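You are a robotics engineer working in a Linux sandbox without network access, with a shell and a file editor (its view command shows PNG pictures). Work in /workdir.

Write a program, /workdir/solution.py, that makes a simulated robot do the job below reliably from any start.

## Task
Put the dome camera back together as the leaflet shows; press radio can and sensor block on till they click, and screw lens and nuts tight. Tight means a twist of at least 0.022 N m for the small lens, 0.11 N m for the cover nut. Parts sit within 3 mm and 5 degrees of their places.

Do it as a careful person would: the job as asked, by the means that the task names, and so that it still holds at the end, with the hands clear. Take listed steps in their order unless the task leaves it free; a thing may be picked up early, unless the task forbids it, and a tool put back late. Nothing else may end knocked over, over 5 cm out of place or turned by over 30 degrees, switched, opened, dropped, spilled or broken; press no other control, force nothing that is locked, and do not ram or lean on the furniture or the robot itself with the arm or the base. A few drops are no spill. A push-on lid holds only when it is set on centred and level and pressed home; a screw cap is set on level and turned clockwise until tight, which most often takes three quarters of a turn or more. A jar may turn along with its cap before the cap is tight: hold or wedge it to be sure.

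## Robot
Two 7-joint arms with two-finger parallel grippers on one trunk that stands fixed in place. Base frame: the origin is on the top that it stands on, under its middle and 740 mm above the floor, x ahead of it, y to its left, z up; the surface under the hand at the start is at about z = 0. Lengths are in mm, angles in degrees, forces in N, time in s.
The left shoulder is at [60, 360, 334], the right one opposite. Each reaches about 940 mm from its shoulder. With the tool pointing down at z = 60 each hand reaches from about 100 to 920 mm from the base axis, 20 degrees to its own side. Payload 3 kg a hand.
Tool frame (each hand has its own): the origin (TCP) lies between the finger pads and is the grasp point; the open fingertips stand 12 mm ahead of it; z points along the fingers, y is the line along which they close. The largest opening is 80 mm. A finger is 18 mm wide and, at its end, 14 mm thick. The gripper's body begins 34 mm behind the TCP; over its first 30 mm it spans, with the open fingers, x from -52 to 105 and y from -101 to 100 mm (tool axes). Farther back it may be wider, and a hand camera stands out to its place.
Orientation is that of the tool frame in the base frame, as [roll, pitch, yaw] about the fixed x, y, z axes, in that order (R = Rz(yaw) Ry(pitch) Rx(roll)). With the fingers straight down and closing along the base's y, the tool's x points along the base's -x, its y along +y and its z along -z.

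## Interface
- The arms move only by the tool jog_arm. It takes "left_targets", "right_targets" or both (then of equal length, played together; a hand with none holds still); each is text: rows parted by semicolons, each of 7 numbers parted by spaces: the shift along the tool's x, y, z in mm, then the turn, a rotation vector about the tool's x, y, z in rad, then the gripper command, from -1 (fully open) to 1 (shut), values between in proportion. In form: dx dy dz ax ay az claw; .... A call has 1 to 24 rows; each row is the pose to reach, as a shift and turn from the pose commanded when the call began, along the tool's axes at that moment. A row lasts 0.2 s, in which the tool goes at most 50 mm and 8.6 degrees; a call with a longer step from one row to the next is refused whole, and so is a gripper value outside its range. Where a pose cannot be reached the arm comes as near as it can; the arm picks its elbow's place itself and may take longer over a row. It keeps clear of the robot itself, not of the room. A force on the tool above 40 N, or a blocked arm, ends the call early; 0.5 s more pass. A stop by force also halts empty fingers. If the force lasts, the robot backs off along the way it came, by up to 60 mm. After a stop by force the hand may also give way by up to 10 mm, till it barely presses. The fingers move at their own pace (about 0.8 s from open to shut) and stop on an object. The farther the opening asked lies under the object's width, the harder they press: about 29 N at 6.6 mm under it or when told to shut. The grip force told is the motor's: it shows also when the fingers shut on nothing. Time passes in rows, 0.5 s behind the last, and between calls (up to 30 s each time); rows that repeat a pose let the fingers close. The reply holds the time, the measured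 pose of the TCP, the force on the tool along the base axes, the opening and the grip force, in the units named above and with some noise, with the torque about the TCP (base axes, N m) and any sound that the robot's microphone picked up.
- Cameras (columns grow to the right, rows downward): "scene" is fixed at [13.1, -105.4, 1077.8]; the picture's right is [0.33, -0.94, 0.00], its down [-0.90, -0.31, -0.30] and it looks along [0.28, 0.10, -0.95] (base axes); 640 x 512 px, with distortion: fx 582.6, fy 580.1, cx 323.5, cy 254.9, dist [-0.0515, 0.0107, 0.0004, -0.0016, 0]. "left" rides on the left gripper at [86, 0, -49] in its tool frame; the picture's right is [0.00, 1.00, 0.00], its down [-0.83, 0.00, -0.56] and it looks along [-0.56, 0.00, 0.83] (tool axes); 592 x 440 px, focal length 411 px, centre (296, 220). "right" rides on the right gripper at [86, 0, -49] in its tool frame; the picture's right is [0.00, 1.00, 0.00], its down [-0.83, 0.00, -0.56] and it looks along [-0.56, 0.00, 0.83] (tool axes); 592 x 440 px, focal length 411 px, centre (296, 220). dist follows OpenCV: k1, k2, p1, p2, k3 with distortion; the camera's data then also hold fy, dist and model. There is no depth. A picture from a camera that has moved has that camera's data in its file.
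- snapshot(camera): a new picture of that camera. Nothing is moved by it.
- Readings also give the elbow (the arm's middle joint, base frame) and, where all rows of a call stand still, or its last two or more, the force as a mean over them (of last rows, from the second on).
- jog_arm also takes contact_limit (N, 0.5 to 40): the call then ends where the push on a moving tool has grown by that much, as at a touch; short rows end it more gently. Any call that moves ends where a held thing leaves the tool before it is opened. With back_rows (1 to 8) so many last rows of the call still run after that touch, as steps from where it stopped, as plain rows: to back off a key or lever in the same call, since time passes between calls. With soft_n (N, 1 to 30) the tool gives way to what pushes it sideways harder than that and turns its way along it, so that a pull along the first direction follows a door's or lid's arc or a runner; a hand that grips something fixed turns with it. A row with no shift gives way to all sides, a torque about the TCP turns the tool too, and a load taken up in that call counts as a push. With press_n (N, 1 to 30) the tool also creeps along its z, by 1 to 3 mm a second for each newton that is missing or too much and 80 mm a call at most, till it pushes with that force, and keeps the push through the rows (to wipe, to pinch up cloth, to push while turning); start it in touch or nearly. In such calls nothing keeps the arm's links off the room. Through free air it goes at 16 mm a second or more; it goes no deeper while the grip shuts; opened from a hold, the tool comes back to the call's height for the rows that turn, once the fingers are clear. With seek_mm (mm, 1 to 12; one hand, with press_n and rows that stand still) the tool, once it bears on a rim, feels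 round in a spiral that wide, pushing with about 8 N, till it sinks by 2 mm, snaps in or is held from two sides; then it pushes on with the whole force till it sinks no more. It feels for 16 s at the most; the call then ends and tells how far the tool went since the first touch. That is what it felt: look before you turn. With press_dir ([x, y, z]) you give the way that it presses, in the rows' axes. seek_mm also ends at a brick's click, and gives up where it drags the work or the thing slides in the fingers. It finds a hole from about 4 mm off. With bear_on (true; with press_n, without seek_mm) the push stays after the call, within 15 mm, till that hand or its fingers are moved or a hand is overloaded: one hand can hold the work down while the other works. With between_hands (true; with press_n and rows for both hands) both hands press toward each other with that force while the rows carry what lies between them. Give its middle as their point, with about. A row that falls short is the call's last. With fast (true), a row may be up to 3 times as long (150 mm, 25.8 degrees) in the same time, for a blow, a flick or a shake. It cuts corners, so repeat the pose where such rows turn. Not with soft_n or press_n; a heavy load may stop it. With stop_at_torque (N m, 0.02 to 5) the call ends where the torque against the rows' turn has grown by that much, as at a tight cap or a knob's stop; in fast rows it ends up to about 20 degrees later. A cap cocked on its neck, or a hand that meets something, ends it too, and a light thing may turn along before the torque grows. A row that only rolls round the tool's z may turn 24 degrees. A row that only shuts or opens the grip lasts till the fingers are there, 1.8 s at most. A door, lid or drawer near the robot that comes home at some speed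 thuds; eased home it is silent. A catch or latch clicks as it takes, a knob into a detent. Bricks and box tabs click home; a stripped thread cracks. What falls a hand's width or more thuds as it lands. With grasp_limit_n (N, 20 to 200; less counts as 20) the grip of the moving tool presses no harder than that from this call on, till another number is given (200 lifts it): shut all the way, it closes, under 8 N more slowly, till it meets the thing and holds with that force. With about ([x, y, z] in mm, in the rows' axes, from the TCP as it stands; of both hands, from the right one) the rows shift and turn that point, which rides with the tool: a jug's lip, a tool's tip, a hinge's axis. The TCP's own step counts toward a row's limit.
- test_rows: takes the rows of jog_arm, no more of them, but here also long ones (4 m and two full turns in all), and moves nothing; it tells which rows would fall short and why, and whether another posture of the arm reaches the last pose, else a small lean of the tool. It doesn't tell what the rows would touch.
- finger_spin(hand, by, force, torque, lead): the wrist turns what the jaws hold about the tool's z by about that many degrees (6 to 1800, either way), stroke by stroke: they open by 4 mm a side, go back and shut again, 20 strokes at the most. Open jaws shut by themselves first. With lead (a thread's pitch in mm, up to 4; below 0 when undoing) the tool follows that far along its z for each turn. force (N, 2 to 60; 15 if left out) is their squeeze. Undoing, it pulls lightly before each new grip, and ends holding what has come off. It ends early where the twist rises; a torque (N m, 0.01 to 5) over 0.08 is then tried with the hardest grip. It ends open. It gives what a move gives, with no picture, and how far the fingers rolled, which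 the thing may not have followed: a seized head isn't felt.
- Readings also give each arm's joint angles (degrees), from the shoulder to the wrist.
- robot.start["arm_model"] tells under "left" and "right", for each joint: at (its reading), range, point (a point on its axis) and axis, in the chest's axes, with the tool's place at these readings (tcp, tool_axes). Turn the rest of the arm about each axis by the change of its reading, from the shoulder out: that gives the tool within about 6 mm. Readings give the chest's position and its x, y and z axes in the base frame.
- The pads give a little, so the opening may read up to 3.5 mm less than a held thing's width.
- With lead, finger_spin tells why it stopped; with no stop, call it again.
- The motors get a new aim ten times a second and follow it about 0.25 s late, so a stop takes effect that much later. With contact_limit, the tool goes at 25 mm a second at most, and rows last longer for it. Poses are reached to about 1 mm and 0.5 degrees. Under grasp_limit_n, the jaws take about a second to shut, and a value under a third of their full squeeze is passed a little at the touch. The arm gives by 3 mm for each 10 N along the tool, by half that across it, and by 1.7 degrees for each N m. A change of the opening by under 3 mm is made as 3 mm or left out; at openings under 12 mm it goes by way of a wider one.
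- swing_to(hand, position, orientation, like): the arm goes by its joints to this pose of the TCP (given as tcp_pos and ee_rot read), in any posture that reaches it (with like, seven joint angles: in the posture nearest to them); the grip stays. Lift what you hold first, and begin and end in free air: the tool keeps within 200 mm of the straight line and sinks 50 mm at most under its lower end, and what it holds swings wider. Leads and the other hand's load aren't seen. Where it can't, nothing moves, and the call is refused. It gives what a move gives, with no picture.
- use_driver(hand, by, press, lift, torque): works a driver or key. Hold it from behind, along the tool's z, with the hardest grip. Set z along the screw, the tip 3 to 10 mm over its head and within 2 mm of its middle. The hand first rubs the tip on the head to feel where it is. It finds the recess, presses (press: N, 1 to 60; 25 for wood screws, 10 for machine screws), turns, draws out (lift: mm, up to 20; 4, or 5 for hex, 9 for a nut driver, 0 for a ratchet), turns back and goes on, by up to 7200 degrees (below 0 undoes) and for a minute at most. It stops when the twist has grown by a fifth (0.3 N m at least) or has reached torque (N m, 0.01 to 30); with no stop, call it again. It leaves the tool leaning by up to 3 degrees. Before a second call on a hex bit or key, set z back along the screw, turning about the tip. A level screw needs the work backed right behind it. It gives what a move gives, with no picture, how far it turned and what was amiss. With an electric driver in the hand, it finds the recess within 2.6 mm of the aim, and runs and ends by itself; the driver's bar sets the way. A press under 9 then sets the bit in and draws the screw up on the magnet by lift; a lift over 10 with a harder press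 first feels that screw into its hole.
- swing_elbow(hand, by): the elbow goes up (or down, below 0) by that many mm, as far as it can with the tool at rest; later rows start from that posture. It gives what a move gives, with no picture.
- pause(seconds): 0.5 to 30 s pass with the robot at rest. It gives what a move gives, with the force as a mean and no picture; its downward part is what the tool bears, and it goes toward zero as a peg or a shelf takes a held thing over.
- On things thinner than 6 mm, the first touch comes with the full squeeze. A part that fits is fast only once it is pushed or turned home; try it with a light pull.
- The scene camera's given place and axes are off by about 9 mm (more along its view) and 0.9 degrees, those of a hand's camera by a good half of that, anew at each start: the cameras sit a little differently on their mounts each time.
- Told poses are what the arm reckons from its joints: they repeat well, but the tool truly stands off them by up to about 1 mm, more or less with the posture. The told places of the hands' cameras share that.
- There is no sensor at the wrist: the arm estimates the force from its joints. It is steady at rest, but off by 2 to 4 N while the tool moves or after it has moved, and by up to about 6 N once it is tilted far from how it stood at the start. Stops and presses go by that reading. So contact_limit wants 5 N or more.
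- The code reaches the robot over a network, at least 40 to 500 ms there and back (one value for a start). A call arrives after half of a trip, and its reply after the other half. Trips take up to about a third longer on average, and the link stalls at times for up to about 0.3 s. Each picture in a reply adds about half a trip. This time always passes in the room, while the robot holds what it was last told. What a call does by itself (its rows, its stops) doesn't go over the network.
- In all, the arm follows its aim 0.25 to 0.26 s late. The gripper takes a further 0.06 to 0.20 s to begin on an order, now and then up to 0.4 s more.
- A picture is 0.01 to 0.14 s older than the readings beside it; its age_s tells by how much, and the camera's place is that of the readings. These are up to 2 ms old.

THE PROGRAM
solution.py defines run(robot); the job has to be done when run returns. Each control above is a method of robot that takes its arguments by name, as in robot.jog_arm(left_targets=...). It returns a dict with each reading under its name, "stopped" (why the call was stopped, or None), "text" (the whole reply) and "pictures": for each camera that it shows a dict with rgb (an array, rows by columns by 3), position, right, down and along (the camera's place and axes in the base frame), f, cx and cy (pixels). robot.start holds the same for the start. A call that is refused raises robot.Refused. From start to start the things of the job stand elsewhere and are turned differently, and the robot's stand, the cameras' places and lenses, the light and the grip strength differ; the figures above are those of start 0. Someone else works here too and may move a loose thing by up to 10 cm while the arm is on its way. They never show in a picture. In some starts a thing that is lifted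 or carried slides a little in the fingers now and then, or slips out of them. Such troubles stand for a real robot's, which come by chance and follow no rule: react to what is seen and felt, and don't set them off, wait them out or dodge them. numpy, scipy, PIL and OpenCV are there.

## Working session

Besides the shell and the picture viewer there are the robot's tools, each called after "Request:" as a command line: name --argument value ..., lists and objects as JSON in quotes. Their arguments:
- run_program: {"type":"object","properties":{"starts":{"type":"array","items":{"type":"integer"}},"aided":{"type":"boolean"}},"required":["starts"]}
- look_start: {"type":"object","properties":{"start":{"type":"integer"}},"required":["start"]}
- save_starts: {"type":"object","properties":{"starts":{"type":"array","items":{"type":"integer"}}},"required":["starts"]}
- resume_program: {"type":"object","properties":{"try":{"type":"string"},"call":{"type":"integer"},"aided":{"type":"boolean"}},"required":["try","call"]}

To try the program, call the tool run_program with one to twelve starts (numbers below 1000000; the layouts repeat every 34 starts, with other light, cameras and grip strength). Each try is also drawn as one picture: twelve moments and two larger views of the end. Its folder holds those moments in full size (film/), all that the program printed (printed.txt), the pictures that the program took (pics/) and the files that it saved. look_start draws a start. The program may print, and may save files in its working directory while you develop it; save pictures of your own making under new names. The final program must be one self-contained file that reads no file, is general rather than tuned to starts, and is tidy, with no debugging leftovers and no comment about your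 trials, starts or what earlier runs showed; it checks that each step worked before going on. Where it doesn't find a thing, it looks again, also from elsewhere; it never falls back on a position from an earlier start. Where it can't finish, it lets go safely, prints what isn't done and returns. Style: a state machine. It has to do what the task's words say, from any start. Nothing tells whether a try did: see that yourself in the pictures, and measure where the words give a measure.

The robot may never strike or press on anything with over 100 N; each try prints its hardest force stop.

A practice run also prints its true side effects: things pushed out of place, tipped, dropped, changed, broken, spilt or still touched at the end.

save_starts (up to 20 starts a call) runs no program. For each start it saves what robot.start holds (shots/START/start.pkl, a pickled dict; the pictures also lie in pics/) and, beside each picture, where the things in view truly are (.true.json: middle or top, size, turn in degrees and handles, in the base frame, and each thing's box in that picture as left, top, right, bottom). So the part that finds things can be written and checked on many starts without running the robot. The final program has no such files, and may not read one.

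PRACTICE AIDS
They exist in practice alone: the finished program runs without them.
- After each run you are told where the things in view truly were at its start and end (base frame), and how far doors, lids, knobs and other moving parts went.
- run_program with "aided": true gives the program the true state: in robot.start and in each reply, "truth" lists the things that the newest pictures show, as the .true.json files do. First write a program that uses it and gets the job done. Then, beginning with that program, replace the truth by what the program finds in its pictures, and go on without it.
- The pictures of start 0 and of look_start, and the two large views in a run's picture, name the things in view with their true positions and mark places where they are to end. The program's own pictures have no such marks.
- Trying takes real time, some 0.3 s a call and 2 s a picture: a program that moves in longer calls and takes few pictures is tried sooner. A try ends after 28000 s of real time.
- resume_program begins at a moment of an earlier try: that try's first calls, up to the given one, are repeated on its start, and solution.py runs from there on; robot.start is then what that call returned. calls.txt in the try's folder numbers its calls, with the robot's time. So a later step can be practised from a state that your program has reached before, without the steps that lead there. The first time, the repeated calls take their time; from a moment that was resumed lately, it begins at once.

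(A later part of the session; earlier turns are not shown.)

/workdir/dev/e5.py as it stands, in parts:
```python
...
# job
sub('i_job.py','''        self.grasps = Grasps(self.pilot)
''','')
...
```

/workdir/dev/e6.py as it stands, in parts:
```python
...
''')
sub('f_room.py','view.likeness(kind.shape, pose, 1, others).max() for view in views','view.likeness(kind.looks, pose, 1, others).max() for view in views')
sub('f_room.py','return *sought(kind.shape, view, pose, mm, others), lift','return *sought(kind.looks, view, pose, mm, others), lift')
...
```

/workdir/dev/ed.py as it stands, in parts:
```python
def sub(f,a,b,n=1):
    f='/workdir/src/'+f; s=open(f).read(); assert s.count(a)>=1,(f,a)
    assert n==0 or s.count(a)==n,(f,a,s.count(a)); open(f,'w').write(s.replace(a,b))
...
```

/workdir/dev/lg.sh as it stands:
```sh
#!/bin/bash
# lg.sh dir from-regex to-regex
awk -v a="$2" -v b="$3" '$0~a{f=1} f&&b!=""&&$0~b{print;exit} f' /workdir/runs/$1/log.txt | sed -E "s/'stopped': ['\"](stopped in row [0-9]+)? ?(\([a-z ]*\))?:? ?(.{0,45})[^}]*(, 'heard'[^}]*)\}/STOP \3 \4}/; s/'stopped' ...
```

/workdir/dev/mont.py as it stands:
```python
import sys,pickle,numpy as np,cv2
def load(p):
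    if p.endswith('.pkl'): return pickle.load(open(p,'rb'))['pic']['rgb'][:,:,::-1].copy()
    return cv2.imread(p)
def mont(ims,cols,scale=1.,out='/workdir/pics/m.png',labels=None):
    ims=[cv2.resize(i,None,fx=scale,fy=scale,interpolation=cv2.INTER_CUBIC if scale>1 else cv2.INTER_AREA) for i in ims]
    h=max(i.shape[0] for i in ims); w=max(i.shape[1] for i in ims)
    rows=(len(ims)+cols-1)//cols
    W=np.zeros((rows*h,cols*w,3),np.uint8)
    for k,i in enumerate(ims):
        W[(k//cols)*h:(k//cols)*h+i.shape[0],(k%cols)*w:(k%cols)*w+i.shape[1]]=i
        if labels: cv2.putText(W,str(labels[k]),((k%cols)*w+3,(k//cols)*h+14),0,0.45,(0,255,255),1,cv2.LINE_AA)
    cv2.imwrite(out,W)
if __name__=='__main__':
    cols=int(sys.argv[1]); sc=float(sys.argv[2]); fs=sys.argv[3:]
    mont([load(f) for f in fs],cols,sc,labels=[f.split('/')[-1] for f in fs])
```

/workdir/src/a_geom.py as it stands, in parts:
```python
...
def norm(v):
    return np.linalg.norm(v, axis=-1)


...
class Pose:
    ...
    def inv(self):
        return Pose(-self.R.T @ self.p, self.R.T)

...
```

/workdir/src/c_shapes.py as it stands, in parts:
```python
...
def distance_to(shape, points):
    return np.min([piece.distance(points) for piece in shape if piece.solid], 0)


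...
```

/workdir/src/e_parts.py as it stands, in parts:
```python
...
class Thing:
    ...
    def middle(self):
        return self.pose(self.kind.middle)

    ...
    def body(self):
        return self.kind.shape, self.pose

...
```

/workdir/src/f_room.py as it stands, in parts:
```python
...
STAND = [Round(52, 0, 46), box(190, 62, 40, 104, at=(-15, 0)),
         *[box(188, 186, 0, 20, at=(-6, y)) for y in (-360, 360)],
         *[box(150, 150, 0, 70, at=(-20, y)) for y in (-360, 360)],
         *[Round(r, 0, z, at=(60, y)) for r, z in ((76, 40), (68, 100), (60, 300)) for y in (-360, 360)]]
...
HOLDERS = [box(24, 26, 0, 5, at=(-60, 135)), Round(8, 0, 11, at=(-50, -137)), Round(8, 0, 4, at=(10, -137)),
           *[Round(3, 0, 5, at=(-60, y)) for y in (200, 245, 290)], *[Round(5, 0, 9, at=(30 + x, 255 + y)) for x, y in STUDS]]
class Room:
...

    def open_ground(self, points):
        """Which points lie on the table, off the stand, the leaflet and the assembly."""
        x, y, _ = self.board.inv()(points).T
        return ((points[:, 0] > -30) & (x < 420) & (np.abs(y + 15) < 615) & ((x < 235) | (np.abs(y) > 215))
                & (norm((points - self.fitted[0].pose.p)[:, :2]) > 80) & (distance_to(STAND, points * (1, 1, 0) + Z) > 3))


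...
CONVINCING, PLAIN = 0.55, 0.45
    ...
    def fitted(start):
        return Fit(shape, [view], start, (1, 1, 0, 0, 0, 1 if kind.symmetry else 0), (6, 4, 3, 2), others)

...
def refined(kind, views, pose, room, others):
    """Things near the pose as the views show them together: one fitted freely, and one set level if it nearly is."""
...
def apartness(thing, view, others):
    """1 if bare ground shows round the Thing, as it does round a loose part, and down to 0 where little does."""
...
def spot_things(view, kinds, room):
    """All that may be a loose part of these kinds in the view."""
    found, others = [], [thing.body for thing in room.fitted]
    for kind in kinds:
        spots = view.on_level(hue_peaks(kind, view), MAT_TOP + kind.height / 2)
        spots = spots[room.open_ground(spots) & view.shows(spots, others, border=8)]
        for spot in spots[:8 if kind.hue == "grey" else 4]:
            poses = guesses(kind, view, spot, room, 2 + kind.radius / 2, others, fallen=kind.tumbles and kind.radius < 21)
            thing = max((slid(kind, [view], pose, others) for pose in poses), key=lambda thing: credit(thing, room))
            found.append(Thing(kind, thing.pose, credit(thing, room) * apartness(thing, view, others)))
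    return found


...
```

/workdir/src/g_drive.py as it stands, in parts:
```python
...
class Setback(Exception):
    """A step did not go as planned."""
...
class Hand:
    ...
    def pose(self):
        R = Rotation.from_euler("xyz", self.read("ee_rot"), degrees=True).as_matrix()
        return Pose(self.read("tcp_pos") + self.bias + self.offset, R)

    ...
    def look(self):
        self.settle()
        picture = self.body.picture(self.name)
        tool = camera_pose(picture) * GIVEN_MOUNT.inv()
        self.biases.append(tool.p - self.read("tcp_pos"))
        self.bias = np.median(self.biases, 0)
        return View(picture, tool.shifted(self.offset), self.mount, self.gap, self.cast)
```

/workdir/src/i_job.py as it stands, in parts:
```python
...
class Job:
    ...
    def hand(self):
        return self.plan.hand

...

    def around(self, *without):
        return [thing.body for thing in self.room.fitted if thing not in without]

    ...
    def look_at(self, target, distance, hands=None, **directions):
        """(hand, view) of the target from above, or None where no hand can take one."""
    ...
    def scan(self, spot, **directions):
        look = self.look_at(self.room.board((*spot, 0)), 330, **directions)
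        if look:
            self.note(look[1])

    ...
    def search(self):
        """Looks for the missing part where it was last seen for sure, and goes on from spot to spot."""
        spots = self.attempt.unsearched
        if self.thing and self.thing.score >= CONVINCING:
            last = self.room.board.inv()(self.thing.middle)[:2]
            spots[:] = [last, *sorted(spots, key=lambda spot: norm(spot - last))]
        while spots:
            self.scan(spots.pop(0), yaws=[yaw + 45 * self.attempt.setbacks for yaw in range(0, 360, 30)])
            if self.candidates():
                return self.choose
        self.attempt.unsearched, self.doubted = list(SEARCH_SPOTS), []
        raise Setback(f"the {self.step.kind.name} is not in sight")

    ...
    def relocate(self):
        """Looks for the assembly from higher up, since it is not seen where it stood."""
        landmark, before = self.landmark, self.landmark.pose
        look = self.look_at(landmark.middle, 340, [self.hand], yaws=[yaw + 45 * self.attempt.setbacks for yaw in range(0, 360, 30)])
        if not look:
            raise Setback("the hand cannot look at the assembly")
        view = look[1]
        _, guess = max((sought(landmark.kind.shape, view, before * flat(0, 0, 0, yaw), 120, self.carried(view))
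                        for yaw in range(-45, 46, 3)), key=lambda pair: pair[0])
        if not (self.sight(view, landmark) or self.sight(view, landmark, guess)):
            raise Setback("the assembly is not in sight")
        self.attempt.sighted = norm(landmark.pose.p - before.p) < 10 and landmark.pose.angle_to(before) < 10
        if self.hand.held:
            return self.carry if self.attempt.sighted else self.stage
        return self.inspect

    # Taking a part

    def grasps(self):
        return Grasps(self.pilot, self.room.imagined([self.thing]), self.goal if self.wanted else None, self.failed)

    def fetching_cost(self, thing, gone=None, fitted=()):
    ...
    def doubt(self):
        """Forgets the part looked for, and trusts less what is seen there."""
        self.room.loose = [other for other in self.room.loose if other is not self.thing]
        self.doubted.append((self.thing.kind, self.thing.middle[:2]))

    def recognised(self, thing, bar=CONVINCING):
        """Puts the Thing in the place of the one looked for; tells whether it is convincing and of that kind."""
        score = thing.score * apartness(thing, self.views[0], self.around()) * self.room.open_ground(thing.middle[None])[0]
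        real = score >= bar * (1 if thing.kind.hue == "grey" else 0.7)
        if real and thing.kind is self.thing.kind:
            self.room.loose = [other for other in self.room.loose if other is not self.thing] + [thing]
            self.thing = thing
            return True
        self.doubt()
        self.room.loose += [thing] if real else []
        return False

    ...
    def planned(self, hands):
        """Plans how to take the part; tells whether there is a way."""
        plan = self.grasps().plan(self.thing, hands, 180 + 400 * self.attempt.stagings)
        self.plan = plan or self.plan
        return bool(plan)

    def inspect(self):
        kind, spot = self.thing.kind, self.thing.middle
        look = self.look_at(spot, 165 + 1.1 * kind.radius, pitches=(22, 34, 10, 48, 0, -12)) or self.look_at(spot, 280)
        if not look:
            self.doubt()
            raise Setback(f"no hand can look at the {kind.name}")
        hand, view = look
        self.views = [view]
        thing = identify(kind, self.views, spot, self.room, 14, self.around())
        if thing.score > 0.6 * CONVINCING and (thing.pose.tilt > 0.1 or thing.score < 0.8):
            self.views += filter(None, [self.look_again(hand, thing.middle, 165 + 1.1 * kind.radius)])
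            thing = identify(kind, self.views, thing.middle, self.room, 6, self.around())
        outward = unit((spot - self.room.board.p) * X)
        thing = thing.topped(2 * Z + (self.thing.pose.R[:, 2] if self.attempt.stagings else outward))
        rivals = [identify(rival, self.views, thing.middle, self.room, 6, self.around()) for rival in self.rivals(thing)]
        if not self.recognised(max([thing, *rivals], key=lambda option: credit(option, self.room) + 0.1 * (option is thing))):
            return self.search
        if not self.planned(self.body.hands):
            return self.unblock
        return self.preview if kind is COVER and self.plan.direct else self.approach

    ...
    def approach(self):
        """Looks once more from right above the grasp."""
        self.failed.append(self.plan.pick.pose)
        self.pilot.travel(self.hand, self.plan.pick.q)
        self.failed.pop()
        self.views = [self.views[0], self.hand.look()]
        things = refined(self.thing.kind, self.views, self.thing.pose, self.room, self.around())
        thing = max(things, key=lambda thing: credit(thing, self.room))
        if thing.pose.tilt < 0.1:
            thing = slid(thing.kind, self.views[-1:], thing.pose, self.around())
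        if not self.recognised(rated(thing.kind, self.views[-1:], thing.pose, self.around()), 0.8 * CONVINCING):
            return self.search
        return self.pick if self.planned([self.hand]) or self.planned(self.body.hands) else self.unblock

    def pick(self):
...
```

```bash
cd /workdir; cat src/h_plan.py
```

```text
# ---------------------------------------------------------------- moving through the room

PARKED = vec(35, -40, 0, 85, 0, 100, 0)
ASIDE = vec(0, -40, 0, 100, 0, 90, 0)
HEADROOM = 12.0
ARM_SPACING = 40.0
# The shoulder turns no farther outward than this.
OUTMOST = -80.0
# Room wanted on the way: to the camera post, the furniture, the parts below, the other arm and the arm itself.
WAY_MARGINS = vec(38, 8, 8, 8, 8)
LIFTING = vec(0, -14, 0, -10, 0, 8, 0)
LONGEST_LEG = 45.0


def outfit(gap, held=None):
    """Balls over the hand, its fingers and the Thing that they hold, in tool axes."""
    balls = [HAND_BALLS, finger_balls(gap)]
    if held:
        skin = held.pose(held.kind.skin[::1 + len(held.kind.skin) // 60])
        balls.append(np.c_[skin, np.full(len(skin), 2.0)])
    return np.vstack(balls)


def placed_balls(pose, balls):
    return np.c_[pose(balls[:, :3]), balls[:, 3]]


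class Pilot:
    """Finds postures and ways that keep clear of the room and of the robot itself, and takes them."""

    def __init__(self, body, room):
        self.body, self.room, self.refused = body, room, []

    def leeway(self, hand, q, balls, other_q=PARKED, airborne=True):
        """For each posture, the room that is left as in WAY_MARGINS; an airborne hand has to stay above all parts."""
        centres, radii = hand.arm.balls(q, balls)
        others, other_radii = self.body.other(hand).arm.balls(other_q)
        high = slice(7, None if airborne else len(radii) - len(balls))
        return np.column_stack([
            *(self.room.furniture_distances(centres[:, 7:]) - radii[7:]).min(2),
            (centres[:, high, 2] - radii[high]).min(1) - self.room.ceiling(),
            ball_gaps(centres[:, 10:], radii[10:], others, other_radii) - ARM_SPACING,
            ball_gaps(centres[:, FOREARM_END], radii[FOREARM_END], centres[:, TRUNK_END], radii[TRUNK_END]) - ARM_SPACING])

    def crowding(self, hand, q):
        """For each posture, the cost of being so near the robot's body that it may refuse to go there."""
        return 25 * np.maximum(0, 13 - self.leeway(hand, q, HAND_BALLS)[:, 3:].min(1))

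    def posture(self, hand, pose):
        """(cost, joint angles) of the easiest free posture for the pose, or None."""
        q = hand.arm.postures(pose)
        q = q[q[:, 0] > OUTMOST]
        cost = (np.abs(q[:, 2]) + np.abs(q[:, 4]) + 8 * np.maximum(0, 15 - hand.arm.slack(q))
                + 0.15 * np.abs(q - hand.q).max(1, initial=0) + 300 * (q[:, 0] > 120))
        for refused in self.refused:
            cost += 300 * (np.abs(q - refused)[:, :6].max(1, initial=0) < 20)
        easiest = np.argsort(cost)[:48:2]
        if not len(easiest):
            return None
        leeway = self.leeway(hand, q[easiest], HAND_BALLS, airborne=False).min(1)
        cost = np.where(leeway > 4, cost[easiest] + 4 * np.maximum(0, 30 - leeway), np.inf)
        cost += self.crowding(hand, q[easiest]) if leeway.min() < 13 else 0
        return (cost.min(), q[easiest][cost.argmin()]) if np.isfinite(cost.min()) else None

    def nearest_posture(self, hand, pose, like, balls):
        q = hand.arm.postures(pose)
        q = q[np.argsort(np.abs(q - like).sum(1))[:8]]
        if len(q):
            q = q[(np.abs(q - like).max(1) < 75) & (self.leeway(hand, q, balls).min(1) > 3)]
        return q[0] if len(q) else None

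    def above(self, pose, balls, up=Z):
        """The pose drawn back along up until the balls clear all parts."""
        lowest = (pose(balls[:, :3])[:, 2] - balls[:, 3]).min()
        return pose.shifted(up * max(0.0, self.room.ceiling() + HEADROOM - lowest) / up[2])

    def rise(self, hand, up=Z):
        pose = hand.pose
        goal = self.above(pose, outfit(hand.gap, hand.held), up)
        if norm(goal.p - pose.p) > 3:
            hand.go(goal, stride=25 if hand.held else 40)

    def route(self, hand, goal):
        """Postures that lead to the goal by free, straight moves of the joints."""
        balls, other_q, start = outfit(hand.gap, hand.held), self.body.other(hand).q, hand.q

        margins = np.minimum(WAY_MARGINS, self.leeway(hand, np.array([start, goal]), balls, other_q).min(0) - 1)

        def free(a, b):
            return (self.leeway(hand, np.linspace(a, b, 3 + int(np.abs(a - b).max() / 4)), balls, other_q) > margins).all()

        def extended(ways, via):
            nearest = sorted(ways[1:], key=lambda way: norm(way[-1] - via))[:2]
            return next((way + [via] for way in (ways[0], *nearest) if free(way[-1], via)), None)

        if free(start, goal):
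            return [goal]
        chance, outward, homeward = np.random.default_rng(len(self.refused)), [[start]], [[goal]]
        for spread in np.r_[np.linspace(0, 50, 200), np.tile([15, 30, 50], 300)]:
            share = chance.uniform(0.3, 0.7) if spread < 10 else chance.uniform()
            via = start + share * (goal - start) + min(1.0, 0.15 + spread / 8) * LIFTING + spread * chance.normal(size=7)
            if hand.arm.slack(via) > 6 and via[0] > OUTMOST and free(via, via):
                out, home = extended(outward, via), extended(homeward, via)
                if out and home:
                    return out[1:] + home[-2::-1]
                outward += [out] if out else []
                homeward += [home] if home else []
        raise Refusal(f"the {hand.name} arm finds no free way")

    def follow(self, hand, start, end):
        """Swings from one posture to the next; where that is refused, by halves, and short stretches in a line."""
        try:
            hand.swing(end)
        except Refusal:
            if np.abs(end - start).max() < 16:
                hand.go(hand.arm.pose(end))
            else:
                self.follow(hand, start, (start + end) / 2)
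                self.follow(hand, (start + end) / 2, end)

    def swing(self, hand, q):
        """Takes the arm to the posture; a roundabout way goes in short legs, so that the robot keeps to it."""
        if np.abs(hand.q - q).max() > 0.3:
            self.rise(hand)
            way = [hand.q, *self.route(hand, q)]
            for start, end in zip(way, way[1:]):
                legs = math.ceil(np.abs(end - start)[:6].max() / LONGEST_LEG + 0.01) if len(way) > 2 else 1
                for posture in np.linspace(start, end, legs + 1)[1:]:
                    self.follow(hand, hand.q, posture)
            if norm(hand.pose.p - hand.arm.pose(q).p) > 15 or hand.pose.angle_to(hand.arm.pose(q)) > 5:
                raise Setback(f"the {hand.name} arm fell short")

    def travel(self, hand, q):
        """Parks the other arm and takes this one to the posture."""
        other = self.body.other(hand)
        if np.abs(other.q - PARKED).max() > 8:
            self.swing(other, PARKED)
        try:
            self.swing(hand, q)
        except Setback:
            self.refused.append(q)
            raise

    def viewpoint(self, hands, target, distance, yaws=range(0, 360, 30), pitches=(34, 20, 48, 6)):
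        """(hand, posture) that best looks at the target, or None; the first yaw and pitch are preferred."""
        options = [(2 * abs(pitch - pitches[0]) + 0.3 * abs(wrap(yaw - yaws[0], 180)), hand, yaw, pitch)
                   for hand in hands for yaw in yaws for pitch in pitches]
        best_cost, best = np.inf, None
        for penalty, hand, yaw, pitch in sorted(options, key=lambda option: option[0]):
            pose = aimed_at(target, distance, pointing_down(yaw, pitch))
            found = penalty < best_cost and self.posture(hand, pose)
            if found and penalty + found[0] < best_cost and self.leeway(hand, found[1], outfit(FULL_GAP)).min() > 4:
                best_cost, best = penalty + found[0], (hand, found[1])
        return best


def ball_gaps(centres, radii, others, other_radii):
    squares = dot(centres, centres)[:, :, None] + dot(others, others)[:, None] - 2 * centres @ others.transpose(0, 2, 1)
    return (np.sqrt(np.maximum(squares, 0)) - radii[:, None] - other_radii).min((1, 2))


# ---------------------------------------------------------------- choosing grasps

PICK_PLAY, RELEASE_PLAY = 10.0, 7.0
# What it costs to leave a fallen part lying, and so to take it once more.
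LEFT_LYING = 260.0
# What it costs to grip a part by its ends or corners.
ROUGH = 420.0
PITCHES = (0, 12, -12, 24, -24, -30, 36, -35, 46, 50, 54)


class Station:
    """A tool pose near the work, with the free pose above it and the posture there."""

    def __init__(self, cost, pose, hover, q):
        self.cost, self.pose, self.hover, self.q = cost, pose, hover, q

    @property
    def up(self):
        return unit(self.hover.p - self.pose.p + 1e-3 * Z)


class Plan:
    """How one hand takes a part and where it puts it: in its place (direct), or down on the mat for a better grasp.

    setting is the tool's pitch at which the held part stands upright.
    """

    def __init__(self, cost, hand, width, pick, put, direct, setting=0.0):
        self.cost, self.hand, self.width, self.pick, self.put = cost, hand, width, pick, put
        self.direct, self.setting = direct, setting


class Grasps:
    """Chooses among the ways to take a part, in a room that is imagined without it.

    goal is the part's place, or None if it is only to be moved. failed lists tool poses at which taking it went wrong.
    """

    def __init__(self, pilot, room, goal, failed):
        self.pilot, self.room, self.goal, self.failed = pilot, room, goal, failed

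    def station(self, hand, pose, gap, held=None):
        """A Station at the pose if the hand fits there with this opening."""
        def clearance(at):
            return self.room.clearance(placed_balls(at, outfit(gap)))

        room = clearance(pose)
        found = room > 0.2 and self.pilot.posture(hand, pose)
        if not found:
            return None
        balls, closing, stations = outfit(gap, held), pose.R[:, 1], []
        failures = sum(int(abs(closing @ other.R[:, 1]) > 0.92) + int(pose.angle_to(other) < 13)
                       for other in self.failed if norm(pose.p - other.p) < 12)
        cost = found[0] + 8 * max(0.0, 4 - room) + 200 * failures
        outward = unit((pose.p - min((hand.arm.shoulder for hand in self.pilot.body.hands), key=lambda p: norm(p - pose.p))) * (1, 1, 0))
        for up in (Z, -pose.R[:, 2], Z + 0.6 * outward)[:2 if held else 3]:
            up = unit(up - closing * (closing @ up))
            hover = self.pilot.above(pose, balls, up)
            q = self.pilot.nearest_posture(hand, hover, found[1], balls)
            if q is not None and all(clearance(pose.shifted(mm * up)) > 0.2 for mm in (12, 30)):
                stations.append(Station(cost + self.pilot.crowding(hand, q)[0], pose, hover, q))
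                if stations[-1].cost == cost:
                    break
        return min(stations, key=lambda station: station.cost, default=None)

    def direct(self, thing, hands):
        """The best Plan that takes an upright part straight to the goal, or None."""
        kind, best = thing.kind, None
        upright = flat(*thing.pose.p, thing.pose.yaw)
        for hand in hands:
            puts = {}
            for jaw, width in kind.closings(kind.jaws):
                grip = Pose((0, 0, kind.tips + FINGERTIP), pointing_down(jaw - 90))
                pick = self.station(hand, upright * grip, width + PICK_PLAY)
                for spin in range(0, 360, kind.symmetry or 15) if pick else ():
                    key = (jaw + spin) % 360, width
                    if key not in puts:
                        puts[key] = self.station(hand, self.goal * flat(0, 0, 0, spin) * grip, width + RELEASE_PLAY,
                                                 Thing(kind, grip.inv()))
                    put = puts[key]
                    cost = pick.cost + 1.5 * put.cost + 0.1 * np.abs(pick.q - put.q).max() if put else np.inf
                    if cost < (best.cost if best else np.inf):
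                        best = Plan(cost, hand, width, pick, put, True)
        return best

    def holds(self, thing):
        """(cost, tool axes, width, pitch, pitch for setting down) for ways to take a part however it lies."""
        kind, pose, found = thing.kind, thing.pose, []
        if not kind.symmetry and pose.tilt > LEVEL_ENOUGH:
            pose = pose * flat(0, 0, 0, math.degrees(math.atan2(pose.R[2, 1], pose.R[2, 0])))
        closings = kind.closings((0, 90, *kind.jaws))
        for (jaw, width), skew, roll in product(closings, (0, 20, -20) if len(closings) == 4 or pose.tilt > 60 else (0,), (0, 14, -14)):
            closing = pose.R @ turn(Z, jaw) @ X
            slope = math.degrees(math.asin(np.clip(closing[2], -1, 1)))
            if abs(slope - roll) > 26 or (roll and abs(slope) > 40):
                continue
            level = pointing_down(math.degrees(math.atan2(closing[1], closing[0])) - 90 + skew) @ turn(X, -roll)
            span = width + 0.3 * (abs(skew) / 20 * max(kind.section[:2]) + abs(slope - roll) / 20 * kind.height)
            lean = float(signed_angle(level[:, 1], -level[:, 2], pose.R[:, 2] - level[:, 1] * (level[:, 1] @ pose.R[:, 2])))
            for pitch in PITCHES:
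                setting = float(np.clip(wrap(pitch - lean), min(PITCHES), max(PITCHES)))
                left = abs(wrap(pitch - lean) - setting)
                cost = 0.8 * abs(pitch) + 3 * abs(slope - roll) + abs(roll) + 4 * abs(skew)
                if left < kind.tipping - 10 or pose.tilt > 135:
                    found.append((cost + 0.4 * abs(setting) + 2 * left, level @ turn(Y, pitch), span, pitch, setting))
                if 60 < pose.tilt:
                    found.append((cost + LEFT_LYING, level @ turn(Y, pitch), span, pitch, pitch))
        skin = pose(kind.skin - kind.core.mean(0)) - pose.p
        for yaw, pitch, roll in product(range(0, 360, 15), (0, -24, -34, 36, 51) if not kind.stepped else (), (0, 12, -12)):
            R = pointing_down(yaw) @ turn(X, roll) @ turn(Y, pitch)
            span = 2 * np.abs(skin @ R[:, 1]).max()
            if span < FULL_GAP - PICK_PLAY:
                found.append((ROUGH + span + 0.8 * abs(pitch) + abs(roll), R, span, pitch, pitch))
        return sorted(found, key=lambda hold: hold[0])

    def seat_pads(self, thing, R, width, swivel):
        """(cost, tool pose) with these axes that has most of the part between the pads and leaves the hand room,
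        also over the ground once it has pitched by swivel; None if there is none."""
        kind, core = thing.kind, thing.pose(thing.kind.core)
        tcps = core.mean(0) + grid(np.arange(-12, 13, 1.5), [0], np.arange(3, -21, -1)) @ R.T
        local = core @ R - (tcps @ R)[:, None]
        covered = np.mean((np.abs(local[..., 0]) < 8) & (np.abs(local[..., 2] - 1) < 10.5), 1)
        outer = (width + PICK_PLAY) / 2 + 14
        tips = grid([-9, 9], [-outer, -width / 2, width / 2, outer], [FINGERTIP])
        balls = np.vstack([np.c_[tips, np.full(len(tips), 1.0)], outfit(width + PICK_PLAY)])
        centres, up = tcps[:, None] + balls[:, :3] @ R.T, (R @ turn(Y, swivel) @ R.T)[2]
        over_ground = (centres @ up - balls[:, 3]).min(1) - (thing.pose(kind.skin) @ up).min()
        off_robot = (distance_to(KEEP_OUT, tcps[:, None] + HAND_BALLS[:, :3] @ R.T) - HAND_BALLS[:, 3]).min(1)
        merit = covered - 0.02 * norm(local.mean(1)) - 0.03 * np.maximum(0, 6 - off_robot)
        fits = (over_ground > 0.3) & (off_robot > 0.3) & (covered > 0.04)
        if kind.stepped:
            fits &= thing.pose.inv()(centres[:, :len(tips)])[..., 2].min(1) > kind.section[2] + 0.8
        if fits.any():
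            room = self.room.distances(centres[fits].mean(0)) - balls[:, 3]
            near = room <= max(20, room.min())
            fits[fits] = (self.room.distances(centres[fits][:, near]) - balls[near, 3]).min(1) > 0.3
        best = np.where(fits, merit, -np.inf).argmax()
        return (400 * max(0.0, 0.35 - covered[best]), Pose(tcps[best], R)) if fits.any() else None

    def takings(self, thing, holds, hands):
        """(cost, hand, Station, width, pitch for setting down) for the best of these holds that have room."""
        found = []
        for penalty, R, width, pitch, setting in holds:
            if found and penalty > min(taking[0] for taking in found) - 25:
                break
            seated = self.seat_pads(thing, R, width, setting - pitch)
            for hand in hands if seated else ():
                pick = self.station(hand, seated[1], width + PICK_PLAY)
                found += [(penalty + seated[0] + pick.cost, hand, pick, width, setting)] if pick else []
        return sorted(found, key=lambda taking: taking[0])

    def leads_on(self, thing):
        """Whether a part that is set down so can be stood up from there, or taken to its place if it stands."""
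        hands = self.pilot.body.hands
        if thing.pose.tilt > 60:
            return self.takings(thing, [hold for hold in self.holds(thing) if hold[0] < LEFT_LYING], hands)
        return not self.goal or self.direct(Thing(thing.kind, self.room.rest(thing.kind, levelled(thing.kind, thing.pose.R),
                                                                             thing.middle)), hands)

    def setting_down(self, hand, held, width, pitch):
        """The Station for setting the held part down on a free spot of the mat, or None."""
        easiest = None
        for spot in self.room.free_spots(held.kind.radius):
            poses = [held.kind.resting(pointing_down(yaw, pitch) @ held.pose.R, spot, MAT_TOP) * held.pose.inv()
                     for yaw in range(0, 360, 30)]
            stations = sorted(filter(None, (self.station(hand, pose, width + PICK_PLAY, held) for pose in poses)),
                              key=lambda station: station.cost)
            for station in stations[:6]:
                easiest = easiest or station
                if self.leads_on(Thing(held.kind, station.pose * held.pose)):
                    return station
        return easiest

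    def fetch(self, thing, hands):
        """The best Plan that takes a part as it lies and stands it up on the mat, or None."""
        for cost, hand, pick, width, setting in self.takings(thing, self.holds(thing), hands)[:5]:
            put = self.setting_down(hand, Thing(thing.kind, pick.pose.inv() * thing.pose), width, setting)
            if put:
                return Plan(cost + put.cost, hand, width, pick, put, False, setting)
        return None

    def plan(self, thing, hands, detour):
        """The best Plan, where going by the mat costs detour more, or None."""
        direct = self.direct(thing, hands) if self.goal and thing.pose.tilt < LEVEL_ENOUGH else None
        if direct and direct.cost < detour + 20:
            return direct
        fetch = self.fetch(thing, hands)
        return fetch if fetch and not (direct and direct.cost < fetch.cost + detour) else direct
```

```bash
cd /workdir; cat src/g_drive.py; cat dev/build.py; cat dev/ed.py
```

```text
# ---------------------------------------------------------------- driving the robot

FULL_GAP, EMPTY_GAP = 80.0, 5.0
MOST_ROWS, MOST_ROLL = 24, 23.0
GAZE = unit(vec(-0.5624, 0, 0.8269))
GIVEN_MOUNT = Pose((86, 0, -49), np.c_[Y, np.cross(GAZE, Y), GAZE])


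class Setback(Exception):
    """A step did not go as planned."""


class Refusal(Setback):
    """A move cannot be made."""


def camera_pose(picture):
    axes = np.c_[picture["right"], picture["down"], picture["along"]]
    return Pose(picture["position"], Rotation.from_matrix(axes).as_matrix())


def aimed_at(target, distance, R):
    """The tool pose with these axes whose camera looks at the target from that distance."""
    return Pose(target - R @ (distance * GAZE + GIVEN_MOUNT.p), R)


def rolling(start, end, start_z=0.0, end_z=0.0):
    """Steps that roll the tool from one angle to another, and move it along its z meanwhile."""
    count = max(1, math.ceil(abs(end - start) / MOST_ROLL))
    return [flat(0, 0, z, angle) for z, angle in np.linspace((start_z, start), (end_z, end), count + 1)[1:]]


class Body:
    """The robot with its newest readings and the sounds that it has heard."""

    def __init__(self, robot):
        self.robot, self.reading, self.heard = robot, robot.start, ""
        chest = Pose(self.reading["chest position"], np.array(self.reading["chest axes"]).T)
        self.hands = [Hand(self, name, Arm(self.reading["arm_model"][name], chest)) for name in HANDS]

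    def other(self, hand):
        return self.hands[hand is self.hands[0]]

    def call(self, control, **arguments):
        """Runs a control and tells why it was stopped, if it was."""
        try:
            self.reading = getattr(self.robot, control)(**arguments)
        except self.robot.Refused as refusal:
            raise Refusal(str(refusal)) from None
        self.heard += str(self.reading.get("heard") or "")
        return self.reading["stopped"]

    def picture(self, camera):
        return self.robot.snapshot(camera=camera)["pictures"][camera]

    def overview(self):
        """The scene camera's picture, freed of its distortion."""
        picture = self.picture("scene")
        given, ideal = (np.array([[picture["f"], 0, picture["cx"]], [0, fy, picture["cy"]], [0, 0, 1]])
                        for fy in (picture.get("fy", picture["f"]), picture["f"]))
        rgb = cv2.undistort(picture["rgb"], given, np.array(picture.get("dist", np.zeros(5)), float), None, ideal)
        return View({**picture, "rgb": rgb}, camera_pose(picture), Pose(), FULL_GAP)


class Hand:
    """One arm with its gripper and camera. held is the part in the fingers, posed in tool axes.

    offset shifts the places told with this hand's pictures into the frame that both hands share.
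    """

    def __init__(self, body, name, arm):
        self.body, self.name, self.arm = body, name, arm
        self.mount, self.cast, self.offset = GIVEN_MOUNT, np.zeros(2), np.zeros(3)
        self.opening, self.held = FULL_GAP, None
        self.biases, self.bias = [], np.zeros(3)

    def read(self, key):
        return np.array(self.body.reading[f"{self.name}_{key}"], float)

    @property
    def pose(self):
        R = Rotation.from_euler("xyz", self.read("ee_rot"), degrees=True).as_matrix()
        return Pose(self.read("tcp_pos") + self.bias + self.offset, R)

    @property
    def q(self):
        return self.read("joint angles")

    @property
    def gap(self):
        return float(self.read("finger_gap"))

    @property
    def pinching(self):
        return self.read("gripper_force") > 0.3

    def jog(self, steps, openings=None, **options):
        """Goes through the steps, each a Pose in the tool's present axes, with an opening for each or the present one."""
        openings = openings or [self.opening] * len(steps)
        self.opening = openings[-1]
        rows = "; ".join(" ".join(f"{value:.4f}" for value in (*step.p, *rotvec(step.R), 1 - 2 * opening / FULL_GAP))
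                         for step, opening in zip(steps, openings))
        return self.body.call("jog_arm", **{f"{self.name}_targets": rows}, **options)

    def move(self, goal, stride=40.0, **options):
        """Goes straight to the goal by so many mm a row; tells why it stopped short, if it did."""
        change = self.pose.inv() * goal
        spin = rotvec(change.R)
        count = max(1, math.ceil(max(norm(change.p) / stride, math.degrees(norm(spin)) / 8)))
        steps = [Pose(share * change.p, cv2.Rodrigues(share * spin)[0]) for share in np.arange(count + 1) / count]
        for first in range(0, count, MOST_ROWS):
            stopped = self.jog([steps[first].inv() * step for step in steps[first + 1:first + 1 + MOST_ROWS]], **options)
            if stopped:
                return stopped
        return "out of reach" if any("out of reach" in key for key in self.body.reading) else None

    def go(self, goal, stride=40.0, **options):
        stopped = self.move(goal, stride, **options)
        if stopped:
            raise Setback(f"the {self.name} hand was stopped: {stopped}")

    def grip(self, opening, **options):
        self.jog([Pose()], [float(np.clip(opening, 0, FULL_GAP))], **options)

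    def pinch(self, width):
        """Closes on a soft part just far enough to feel it; tells whether it does."""
        for squeeze in np.arange(1.3, 3.4, 0.3):
            self.grip(width + 4)
            self.grip(width - squeeze, grasp_limit_n=200)
            if self.read("gripper_force") > 0.6 and abs(self.gap - self.opening) < 0.8:
                return True
        return False

    def settle(self):
        self.body.call("pause", seconds=0.5)

    def roll_left(self):
        """Degrees of clockwise roll that bring the wrist to the middle of its range."""
        return self.arm.side * (self.arm.range[6].mean() - self.q[6])

    def roll(self, degrees, **options):
        return self.jog(rolling(0, degrees), **options)

    def stroke(self, back, forth, opening, sink, **options):
        """Opens the fingers, rolls back, shuts them and rolls forth clockwise, which sinks the tool by so many mm."""
        away = [Pose(), *rolling(0, -back, 0, -sink)]
        home = [away[-1], *rolling(-back, forth - back, -sink, 0)]
        return self.jog(away + home, [opening] * len(away) + [0] * len(home), **options)

    def wiggle(self, radius, twist):
        """Spirals out to the radius and back to the middle under a light push, twisting by so many degrees meanwhile."""
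        spiral = [flat(*(radius * min(1, 0.3 + row / 14) * turn(Z, 55 * row) @ X)[:2], 1.6, twist * math.sin(0.55 * row))
                  for row in range(20)]
        self.jog([flat(0, 0, 1.6), *spiral, flat(0, 0, 1.6)])

    def swing(self, q):
        pose = self.arm.pose(q)
        stopped = self.body.call("swing_to", hand=self.name, position=pose.p.tolist(), like=np.asarray(q).tolist(),
                                 orientation=Rotation.from_matrix(pose.R).as_euler("xyz", degrees=True).tolist())
        if stopped:
            raise Setback(f"the {self.name} arm was stopped: {stopped}")

    def look(self):
        self.settle()
        picture = self.body.picture(self.name)
        tool = camera_pose(picture) * GIVEN_MOUNT.inv()
        self.biases.append(tool.p - self.read("tcp_pos"))
        self.bias = np.median(self.biases, 0)
        return View(picture, tool.shifted(self.offset), self.mount, self.gap, self.cast)
import sys,glob,base64,zlib,argparse,pickle
ap=argparse.ArgumentParser(); ap.add_argument('--final',action='store_true'); ap.add_argument('--resume'); ap.add_argument('--until',type=int,default=99); ap.add_argument('--setbacks',default='MOST_SETBACKS'); ap.add_argument('--patch')
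a=ap.parse_args(); s=''.join(open(f).read() for f in sorted(glob.glob('/workdir/src/[a-z]_*.py')))
if not a.final:
    s=s.replace('''        print(f"Fitted: {kind.name}")\n''','')
    r=None
    if a.resume: b=open(a.resume,'rb').read(); r=base64.b64encode(zlib.compress(b)).decode(); print('resume at call',pickle.loads(b)['call'])
    s+=open('/workdir/dev/spy.py').read()+f'\nRESUME={r!r}\nUNTIL={a.until}\nSETBACKS={a.setbacks}\n'+(open(a.patch).read() if a.patch else '')
compile(s,'solution.py','exec'); open('/workdir/solution.py','w').write(s)
def sub(f,a,b,n=1):
    f='/workdir/src/'+f; s=open(f).read(); assert s.count(a)>=1,(f,a)
    assert n==0 or s.count(a)==n,(f,a,s.count(a)); open(f,'w').write(s.replace(a,b))
def between(f,a,b,new):
    f='/workdir/src/'+f; s=open(f).read(); i=s.index(a); j=s.index(b,i+1); open(f,'w').write(s[:i]+new+s[j:])
```

```bash
cd /workdir; grep -n "open_ground" src/*.py dev/*.py | head -20; cat > /tmp/e.py <<'EOF'
from ed import *
sub('f_room.py','''    def open_ground(self, points):
        """Which points lie on the table, off the stand, the leaflet and the assembly."""
        x, y, _ = self.board.inv()(points).T
        return ((points[:, 0] > -30) & (x < 420) & (np.abs(y + 15) < 615) & ((x < 235) | (np.abs(y) > 215))
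                & (norm((points - self.fitted[0].pose.p)[:, :2]) > 80) & (distance_to(STAND, points * (1, 1, 0) + Z) > 3))
''','''    def open_ground(self, kind, points):
        """Which points may be the middle of a loose part: on the table, off the stand, the leaflet and the assembly,
        and for a small part not within a holder."""
        local = self.board.inv()(points)
        x, y, _ = local.T
        return ((points[:, 0] > -30) & (x < 420) & (np.abs(y + 15) < 615) & ((x < 235) | (np.abs(y) > 215))
                & (norm((points - self.fitted[0].pose.p)[:, :2]) > 80) & (distance_to(STAND, points * (1, 1, 0) + Z) > 3)
                & ((kind.radius > 13.5) | (distance_to(HOLDERS, local) > 1)))
''')
sub('f_room.py','room.open_ground(spots)','room.open_ground(kind, spots)')
sub('i_job.py','''        score = thing.score * apartness(thing, self.views[0], self.around()) * self.room.open_ground(thing.middle[None])[0]
        real = score >= bar * (1 if thing.kind.hue == "grey" else 0.7)
''','''        bar *= 0.7 if thing.kind.hue != "grey" else 0.88 if thing.pose.tilt > 60 else 1
        real = (thing.score * apartness(thing, self.views[0], self.around()) >= bar
                and self.room.open_ground(thing.kind, thing.middle[None])[0])
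''')
sub('i_job.py','''        self.views = [self.views[0], self.hand.look()]
        things = refined(''','''        self.views, expected = [self.views[0], self.hand.look()], self.thing.middle
        things = refined(''')
sub('i_job.py','''        return self.pick if self.planned([self.hand]) or self.planned(self.body.hands) else self.unblock
''','''        feasible = self.planned([self.hand]) or self.planned(self.body.hands) or norm(self.thing.middle - expected) < 4
        return self.pick if feasible else self.unblock
''')
sub('i_job.py','''                return self.inspect
        self.doubt()
        raise Setback(f"no grasp fits the {thing.kind.name}")
''','''                return self.inspect
        if self.attempt.setbacks % 3 == 2:
            self.doubt()
        else:
            thing.score = min(thing.score, CONVINCING)
        raise Setback(f"no grasp fits the {thing.kind.name}")
''')
sub('i_job.py','''        look = self.look_at(spot, 165 + 1.1 * kind.radius, pitches=(22, 34, 10, 48, 0, -12)) or self.look_at(spot, 280)
''','''        look = (self.look_at(spot, 165 + 1.1 * kind.radius, yaws=self.yaws, pitches=(22, 34, 10, 48, 0, -12))
                or self.look_at(spot, 280))
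''')
sub('i_job.py','''            self.scan(spots.pop(0), yaws=[yaw + 45 * self.attempt.setbacks for yaw in range(0, 360, 30)])''','''            self.scan(spots.pop(0), yaws=self.yaws)''')
sub('i_job.py','''[self.hand], yaws=[yaw + 45 * self.attempt.setbacks for yaw in range(0, 360, 30)])''','''[self.hand], yaws=self.yaws)''')
sub('i_job.py','''    def around(self, *without):''','''    @property
    def yaws(self):
        """Sides to look from, with another one preferred after each setback."""
        return [yaw + 45 * self.attempt.setbacks for yaw in range(0, 360, 30)]

    def around(self, *without):''')
EOF
cd dev; PYTHONPATH=. python3 /tmp/e.py && python3 build.py && cat t8.py && (time timeout 500 python3 t8.py 18 0)
```

```text
src/f_room.py:91:    def open_ground(self, points):
src/f_room.py:265:        spots = spots[room.open_ground(spots) & view.shows(spots, others, border=8)]
src/i_job.py:270:        score = thing.score * apartness(thing, self.views[0], self.around()) * self.room.open_ground(thing.middle[None])[0]
dev/t45.py:20:    pk=hue_peaks(NUT,v); spots=v.on_level(pk,at[2]); ok=v.room.open_ground(spots); dd=norm(spots[ok]-at)
from vis import *
import json,os
from t7 import NM
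class FakeRobot:
    Refused=Exception
    def __init__(s,st): s.start=st
def layout(s):
    st=pickle.load(open(f'../shots/{s}/start.pkl','rb')); T={}
    for f in glob.glob(f'../shots/{s}/**/*.true.json',recursive=True):
        d=json.load(open(f)); d=d if isinstance(d,list) else d.get('things',d)
        for t in d: T[t['name'],tuple(t['centre'])]=t
    return st,list(T.values())
def thing_of(t,board):
    K=NM[t['name']]; yaw=t['yaw']+{POWER:180,COVER:90,DESICCANT:90}.get(K,0)
    if K is MAINBOARD: yaw=-90
    c=np.array(t['centre']); R=turn(Z,yaw)
    if t['tilt']:
        l=board.inv()(c); out=-X if l[0]<-80 and abs(l[1])<390 else (Y*np.sign(l[1]) if abs(l[1])>380 else X)
        R=turn(np.cross(Z,out),t['tilt'])@R
    th=Thing(K,K.resting(R,c,t['foot_top_z'][0]+(3 if K is POWER and t['tilt'] else 0)))
    if t['tilt']>80: th=Thing(K,K.resting(R,c,0 if c[2]<K.height/2+6 and board.inv()(c)[0]<-110 else 8))
    if K is MAINBOARD: th.pose=th.pose.shifted(vec(0,9,0))
    return th
def world(s):
    st,T=layout(s); body=Body(FakeRobot(st)); room=Room()
    c=[t for t in T if t['name']=='camera mainboard'][0]['centre']; room.board=flat(c[0]-39,c[1]-255,8)
    room.fitted=[Thing(BASE,room.board)]; room.loose=[thing_of(t,room.board) for t in T if t['name'] in NM]
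    return body,room
if __name__=='__main__':
  for s in map(int,sys.argv[1:]):
    try: body,room=world(s)
    except IndexError: print(s,'no mainboard'); continue
    P=Pilot(body,room); o=''; t0=time.time()
    for step in STEPS:
        host=[t for t in room.fitted if t.kind is step.host][0]; goal=host.pose*step.place
        th=[t for t in room.loose if t.kind is step.kind]
        if th:
            p=Grasps(P,room.imagined([th[0]]),goal,[]).plan(th[0],body.hands,180)
            if not p: o+=f' [{step.kind.name} NONE {th[0].middle.round()} t{th[0].pose.tilt:.0f}]'
            elif p.direct: o+=' '+p.hand.name[0]+'%.0f'%p.cost
            else: o+=f' ({step.kind.name[:5]} {p.hand.name[0]} t{th[0].pose.tilt:.0f} c{p.pick.cost:.0f})'
            room.loose.remove(th[0])
        else: o+=' -'
        room.fitted.append(Thing(step.kind,goal))
    print(s,round(time.time()-t0),o,flush=True)
18 14  l34 [desiccant block NONE [166. 324.   6.] t0] (power r t0 c35) l43 r38 r56 r30 l25 r34 l23 l20 l46 r23 r22 l36 l22 - -
0 15  r34 (desic r t23 c92) (power r t10 c19) r36 r44 (brass l t0 c36) r30 l57 r149 l65 l23 l49 r24 r22 l40 l137 - -
real	0m30.101s
user	0m29.890s
sys	0m0.097s
```

```bash
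cd /workdir; ls runs/032_start52 | head; bash dev/lg.sh 032_start52 'desiccant' 'power board' | head -40; cat dev/t58.py; cat dev/vis.py | head -30
```

```text
calls.txt
film
film.png
log.txt
pics
printed.txt
solution.py
state00.pkl
state01.pkl
state02.pkl
CHOOSE [desiccant block] real 367
INSPECT [desiccant block] real 367
   via [ 41.   2.   2. 156.  -3.  43.   7.] from [ 58.   8.   3. 153.  -2.  19.  17.] to [ 25.   1.   0. 163.  -4.  64.  -1.]
  #100 203.7 swing l  p[300.4 146.7  97.9] F[2.2, -2.7, 2.7] g80.2/0.0 
  #101 204.7 swing l  p[287.9 184.3  98.3] F[1.3, -2.9, 1.3] g80.2/0.1 
  #102 206.0 swing l  p[222.5 292.4  97. ] F[3.1, -1.6, 1.9] g80.2/0.1 
  PIC v025
  identify desiccant block 1 [166.49 325.28  -0.  ] y83.1 t0.0 1.15
  recognised True desiccant block [166.49 325.28  -0.  ] y83.1 t0.0 1.15
  plan ('right', False, 1085, np.float64(31.7), 370, ([181.86, 325.28,  16.44]), ([-0.53,  0.  , -0.85]), 135, ([455.99,  26.75,  24.44]), ([ 0.26,  0.46, -0.85]))
APPROACH [desiccant block] real 377
  #105 215.8 swing l  p[275.8 209.7 840.1] F[0.4, 0.5, 1.6] g80.2/0.0 
  #106 219.6 swing r  p[229.8 326.2  93.3] F[0.5, -1.4, -0.2] g80.2/0.0 
  PIC v026
  recognised True desiccant block [166.77 325.55  -0.02] y83.9 t0.0 1.18
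  plan ('right', False, 1058, np.float64(31.5), 348, ([182.14, 325.55,  16.42]), ([-0.53,  0.  , -0.85]), 130, ([455.99,  26.75,  24.44]), ([ 0.26,  0.46, -0.85]))
PICK [desiccant block] real 394
  #109 226.1 jog_a r  p[230.1 326.2  93.5] F[0.5, -1.4, -0.2] g42.2/0.1 
  #110 227.7 jog_a r  p[196.8 324.9  38.4] F[0.6, -1.6, -0.1] g42.2/0.1 
  #111 229.3 jog_a r {cl: 6.0} p[185.3 326.2  22. ] F[0.9, -0.7, -0.2] g42.2/0.0 
  #112 230.7 jog_a r {cl: 6.0} p[182.5 325.1  16.6] F[0.8, -0.7, -0.2] g42.2/0.0 
  #114 233.4 jog_a r {'grasp_limit_n': 200} p[182.3 325.5  16.7] F[-0.7, -1.0, 0.6] g28.9/31.4 
  #115 234.6 jog_a r  p[187.1 325.3  24.7] F[-0.8, -1.6, -1.6] g28.9/31.3 
  #116 236.0 jog_a r  p[234.2 325.2  98.8] F[-2.3, -0.2, -1.6] g28.9/31.2 
CARRY [desiccant block] real 414
   via [ 28.  40.  32. 108.  -1.  23. -67.] from [  43.   59.   37.   76.   -1.   64. -111.] to [ 13.  28.  28. 142.   0. -17. -25.]
  #117 238.0 swing r  p[401.5 234.4 118.8] F[-0.9, 0.3, -2.3] g28.9/31.1 
  #118 239.8 swing r  p[456.1  27.8  98. ] F[-1.0, 1.0, -0.4] g28.9/30.5 
SET_DOWN [desiccant block] real 418
  PIC v027
   bare True
  #121 242.3 jog_a r  p[456.1  26.4  38.5] F[0.3, -0.1, -0.3] g28.9/31.3 
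  #122 244.4 jog_a r {cl: 5} p[456.4  27.5  24.6] F[-0.4, 1.3, 0.3] g28.9/31.3 {STOP the force on the tool changed by as much as w}
  #123 245.4 jog_a r  p[455.5  26.3  24.7] F[-0.9, 1.4, -0.2] g42.9/0.0 
  #124 246.6 jog_a r  p[455.7  26.3  36.6] F[-0.2, 0.0, -3.2] g42.9/0.1 
  #125 247.7 jog_a r  p[455.5  26.7  94.1] F[-0.3, 0.5, -2.8] g42.9/0.0 
  #126 248.9 jog_a r  p[455.5  26.8  94. ] F[-0.1, 0.6, -2.9] g79.8/0.0 
INSPECT [desiccant block] real 430
  #127 253.3 swing r  p[ 276.1 -206.8  839.5] F[-0.6, 0.5, -1.9] g79.8/0.0 
  #128 255.9 swing l  p[487.4  41.5 115.8] F[1.9, -1.1, 5.5] g80.2/0.0 
from t8 import *
for xy in ((float(sys.argv[1]),-342),):
  body,room=world(19); P=Pilot(body,room); room.loose=[]
  for step in STEPS[:-3]:
    host=[t for t in room.fitted if t.kind is step.host][0]; room.fitted.append(Thing(step.kind,host.pose*step.place))
  goal=room.fitted[-1].pose*STEPS[-1].place
  for R in [np.eye(3)]+[turn(Z,y)@turn(X,90) for y in (-100,-91,-80,-45,0,45,90,135,180,225)]:
    t0=time.time(); th=Thing(NUT,room.rest(NUT,R,vec(*xy,0)))
    p=Grasps(P,room,goal,[]).plan(th,body.hands,180)
    print(xy[0],R[:,2].round(1),p and (p.hand.name,round(p.cost),round(p.width),round(p.pick.cost),p.pick.pose.p.round(),p.pick.pose.R[:,2],p.pick.pose.R[:,1],p.setting),round(time.time()-t0),flush=True)
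import pickle,sys,glob,time
for f in sorted(glob.glob('/workdir/src/[a-i]_*.py')): exec(open(f).read())
sys.path.insert(0,'/workdir/dev')
from mont import mont
np.set_printoptions(precision=2,suppress=True,linewidth=170)
def campose(p): return Pose(p['position'],Rotation.from_matrix(np.c_[p['right'],p['down'],p['along']]).as_matrix())
_a=math.atan2(0.5624,0.8269)
NOM=Pose((86,0,-49),np.c_[Y,(-math.cos(_a),0,-math.sin(_a)),(-math.sin(_a),0,math.cos(_a))])
def load(f,mount=None,hand=None):
    d=pickle.load(open(f,'rb')); tool=campose(d['pic'])*NOM.inv()
    h=d.get('hand',hand)
    v=View(d['pic'],tool,mount or NOM,d.get(f'{h}_finger_gap',d.get('last',{}).get(f'{h}_finger_gap',80))); v.d=d; v.hand=h; return v
def draw(v,items,sc=3,crop=None,others=()):
    im=cv2.resize(np.clip(v.image[:,:,::-1]*min(2.5,max(1,110/v.image.mean())),0,255).astype(np.uint8),None,fx=sc,fy=sc,interpolation=cv2.INTER_CUBIC)
    allp=[]
    for shape,pose in items:
        rows=v.outline(shape,pose,others); uv=v.project(pose(rows[:,:3])); allp.append(uv)
        for u in uv: cv2.circle(im,tuple(np.round(((u+0.5)*sc-0.5)*8).astype(int)),8,(0,0,255),-1,cv2.LINE_AA,3)
    if crop:
        uv=np.vstack(allp) if allp and len(np.vstack(allp)) else np.array([[296,220]]); c=((uv.min(0)+uv.max(0))/2*sc).astype(int); h=crop//2
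        im=cv2.copyMakeBorder(im,h,h,h,h,0)[c[1]:c[1]+crop,c[0]:c[0]+crop]
    return im
def geofit(make,par,free,views,poses,reaches=(4,3,2,2,1.5),extra=None):
    """offline: fit the shape's dimensions and a 6-dof pose for each view"""
    par=dict(par); poses=list(poses)
    for reach in reaches:
        Js=[];O=[];W=[]; n=len(free)
        for k,v in enumerate(views):
            eye=poses[k].inv()(v.camera.p); step=3*norm(eye)/v.f
            def rows(p): return np.vstack([r for pc in make(**p) for r in pc.edges(eye,step)])
```

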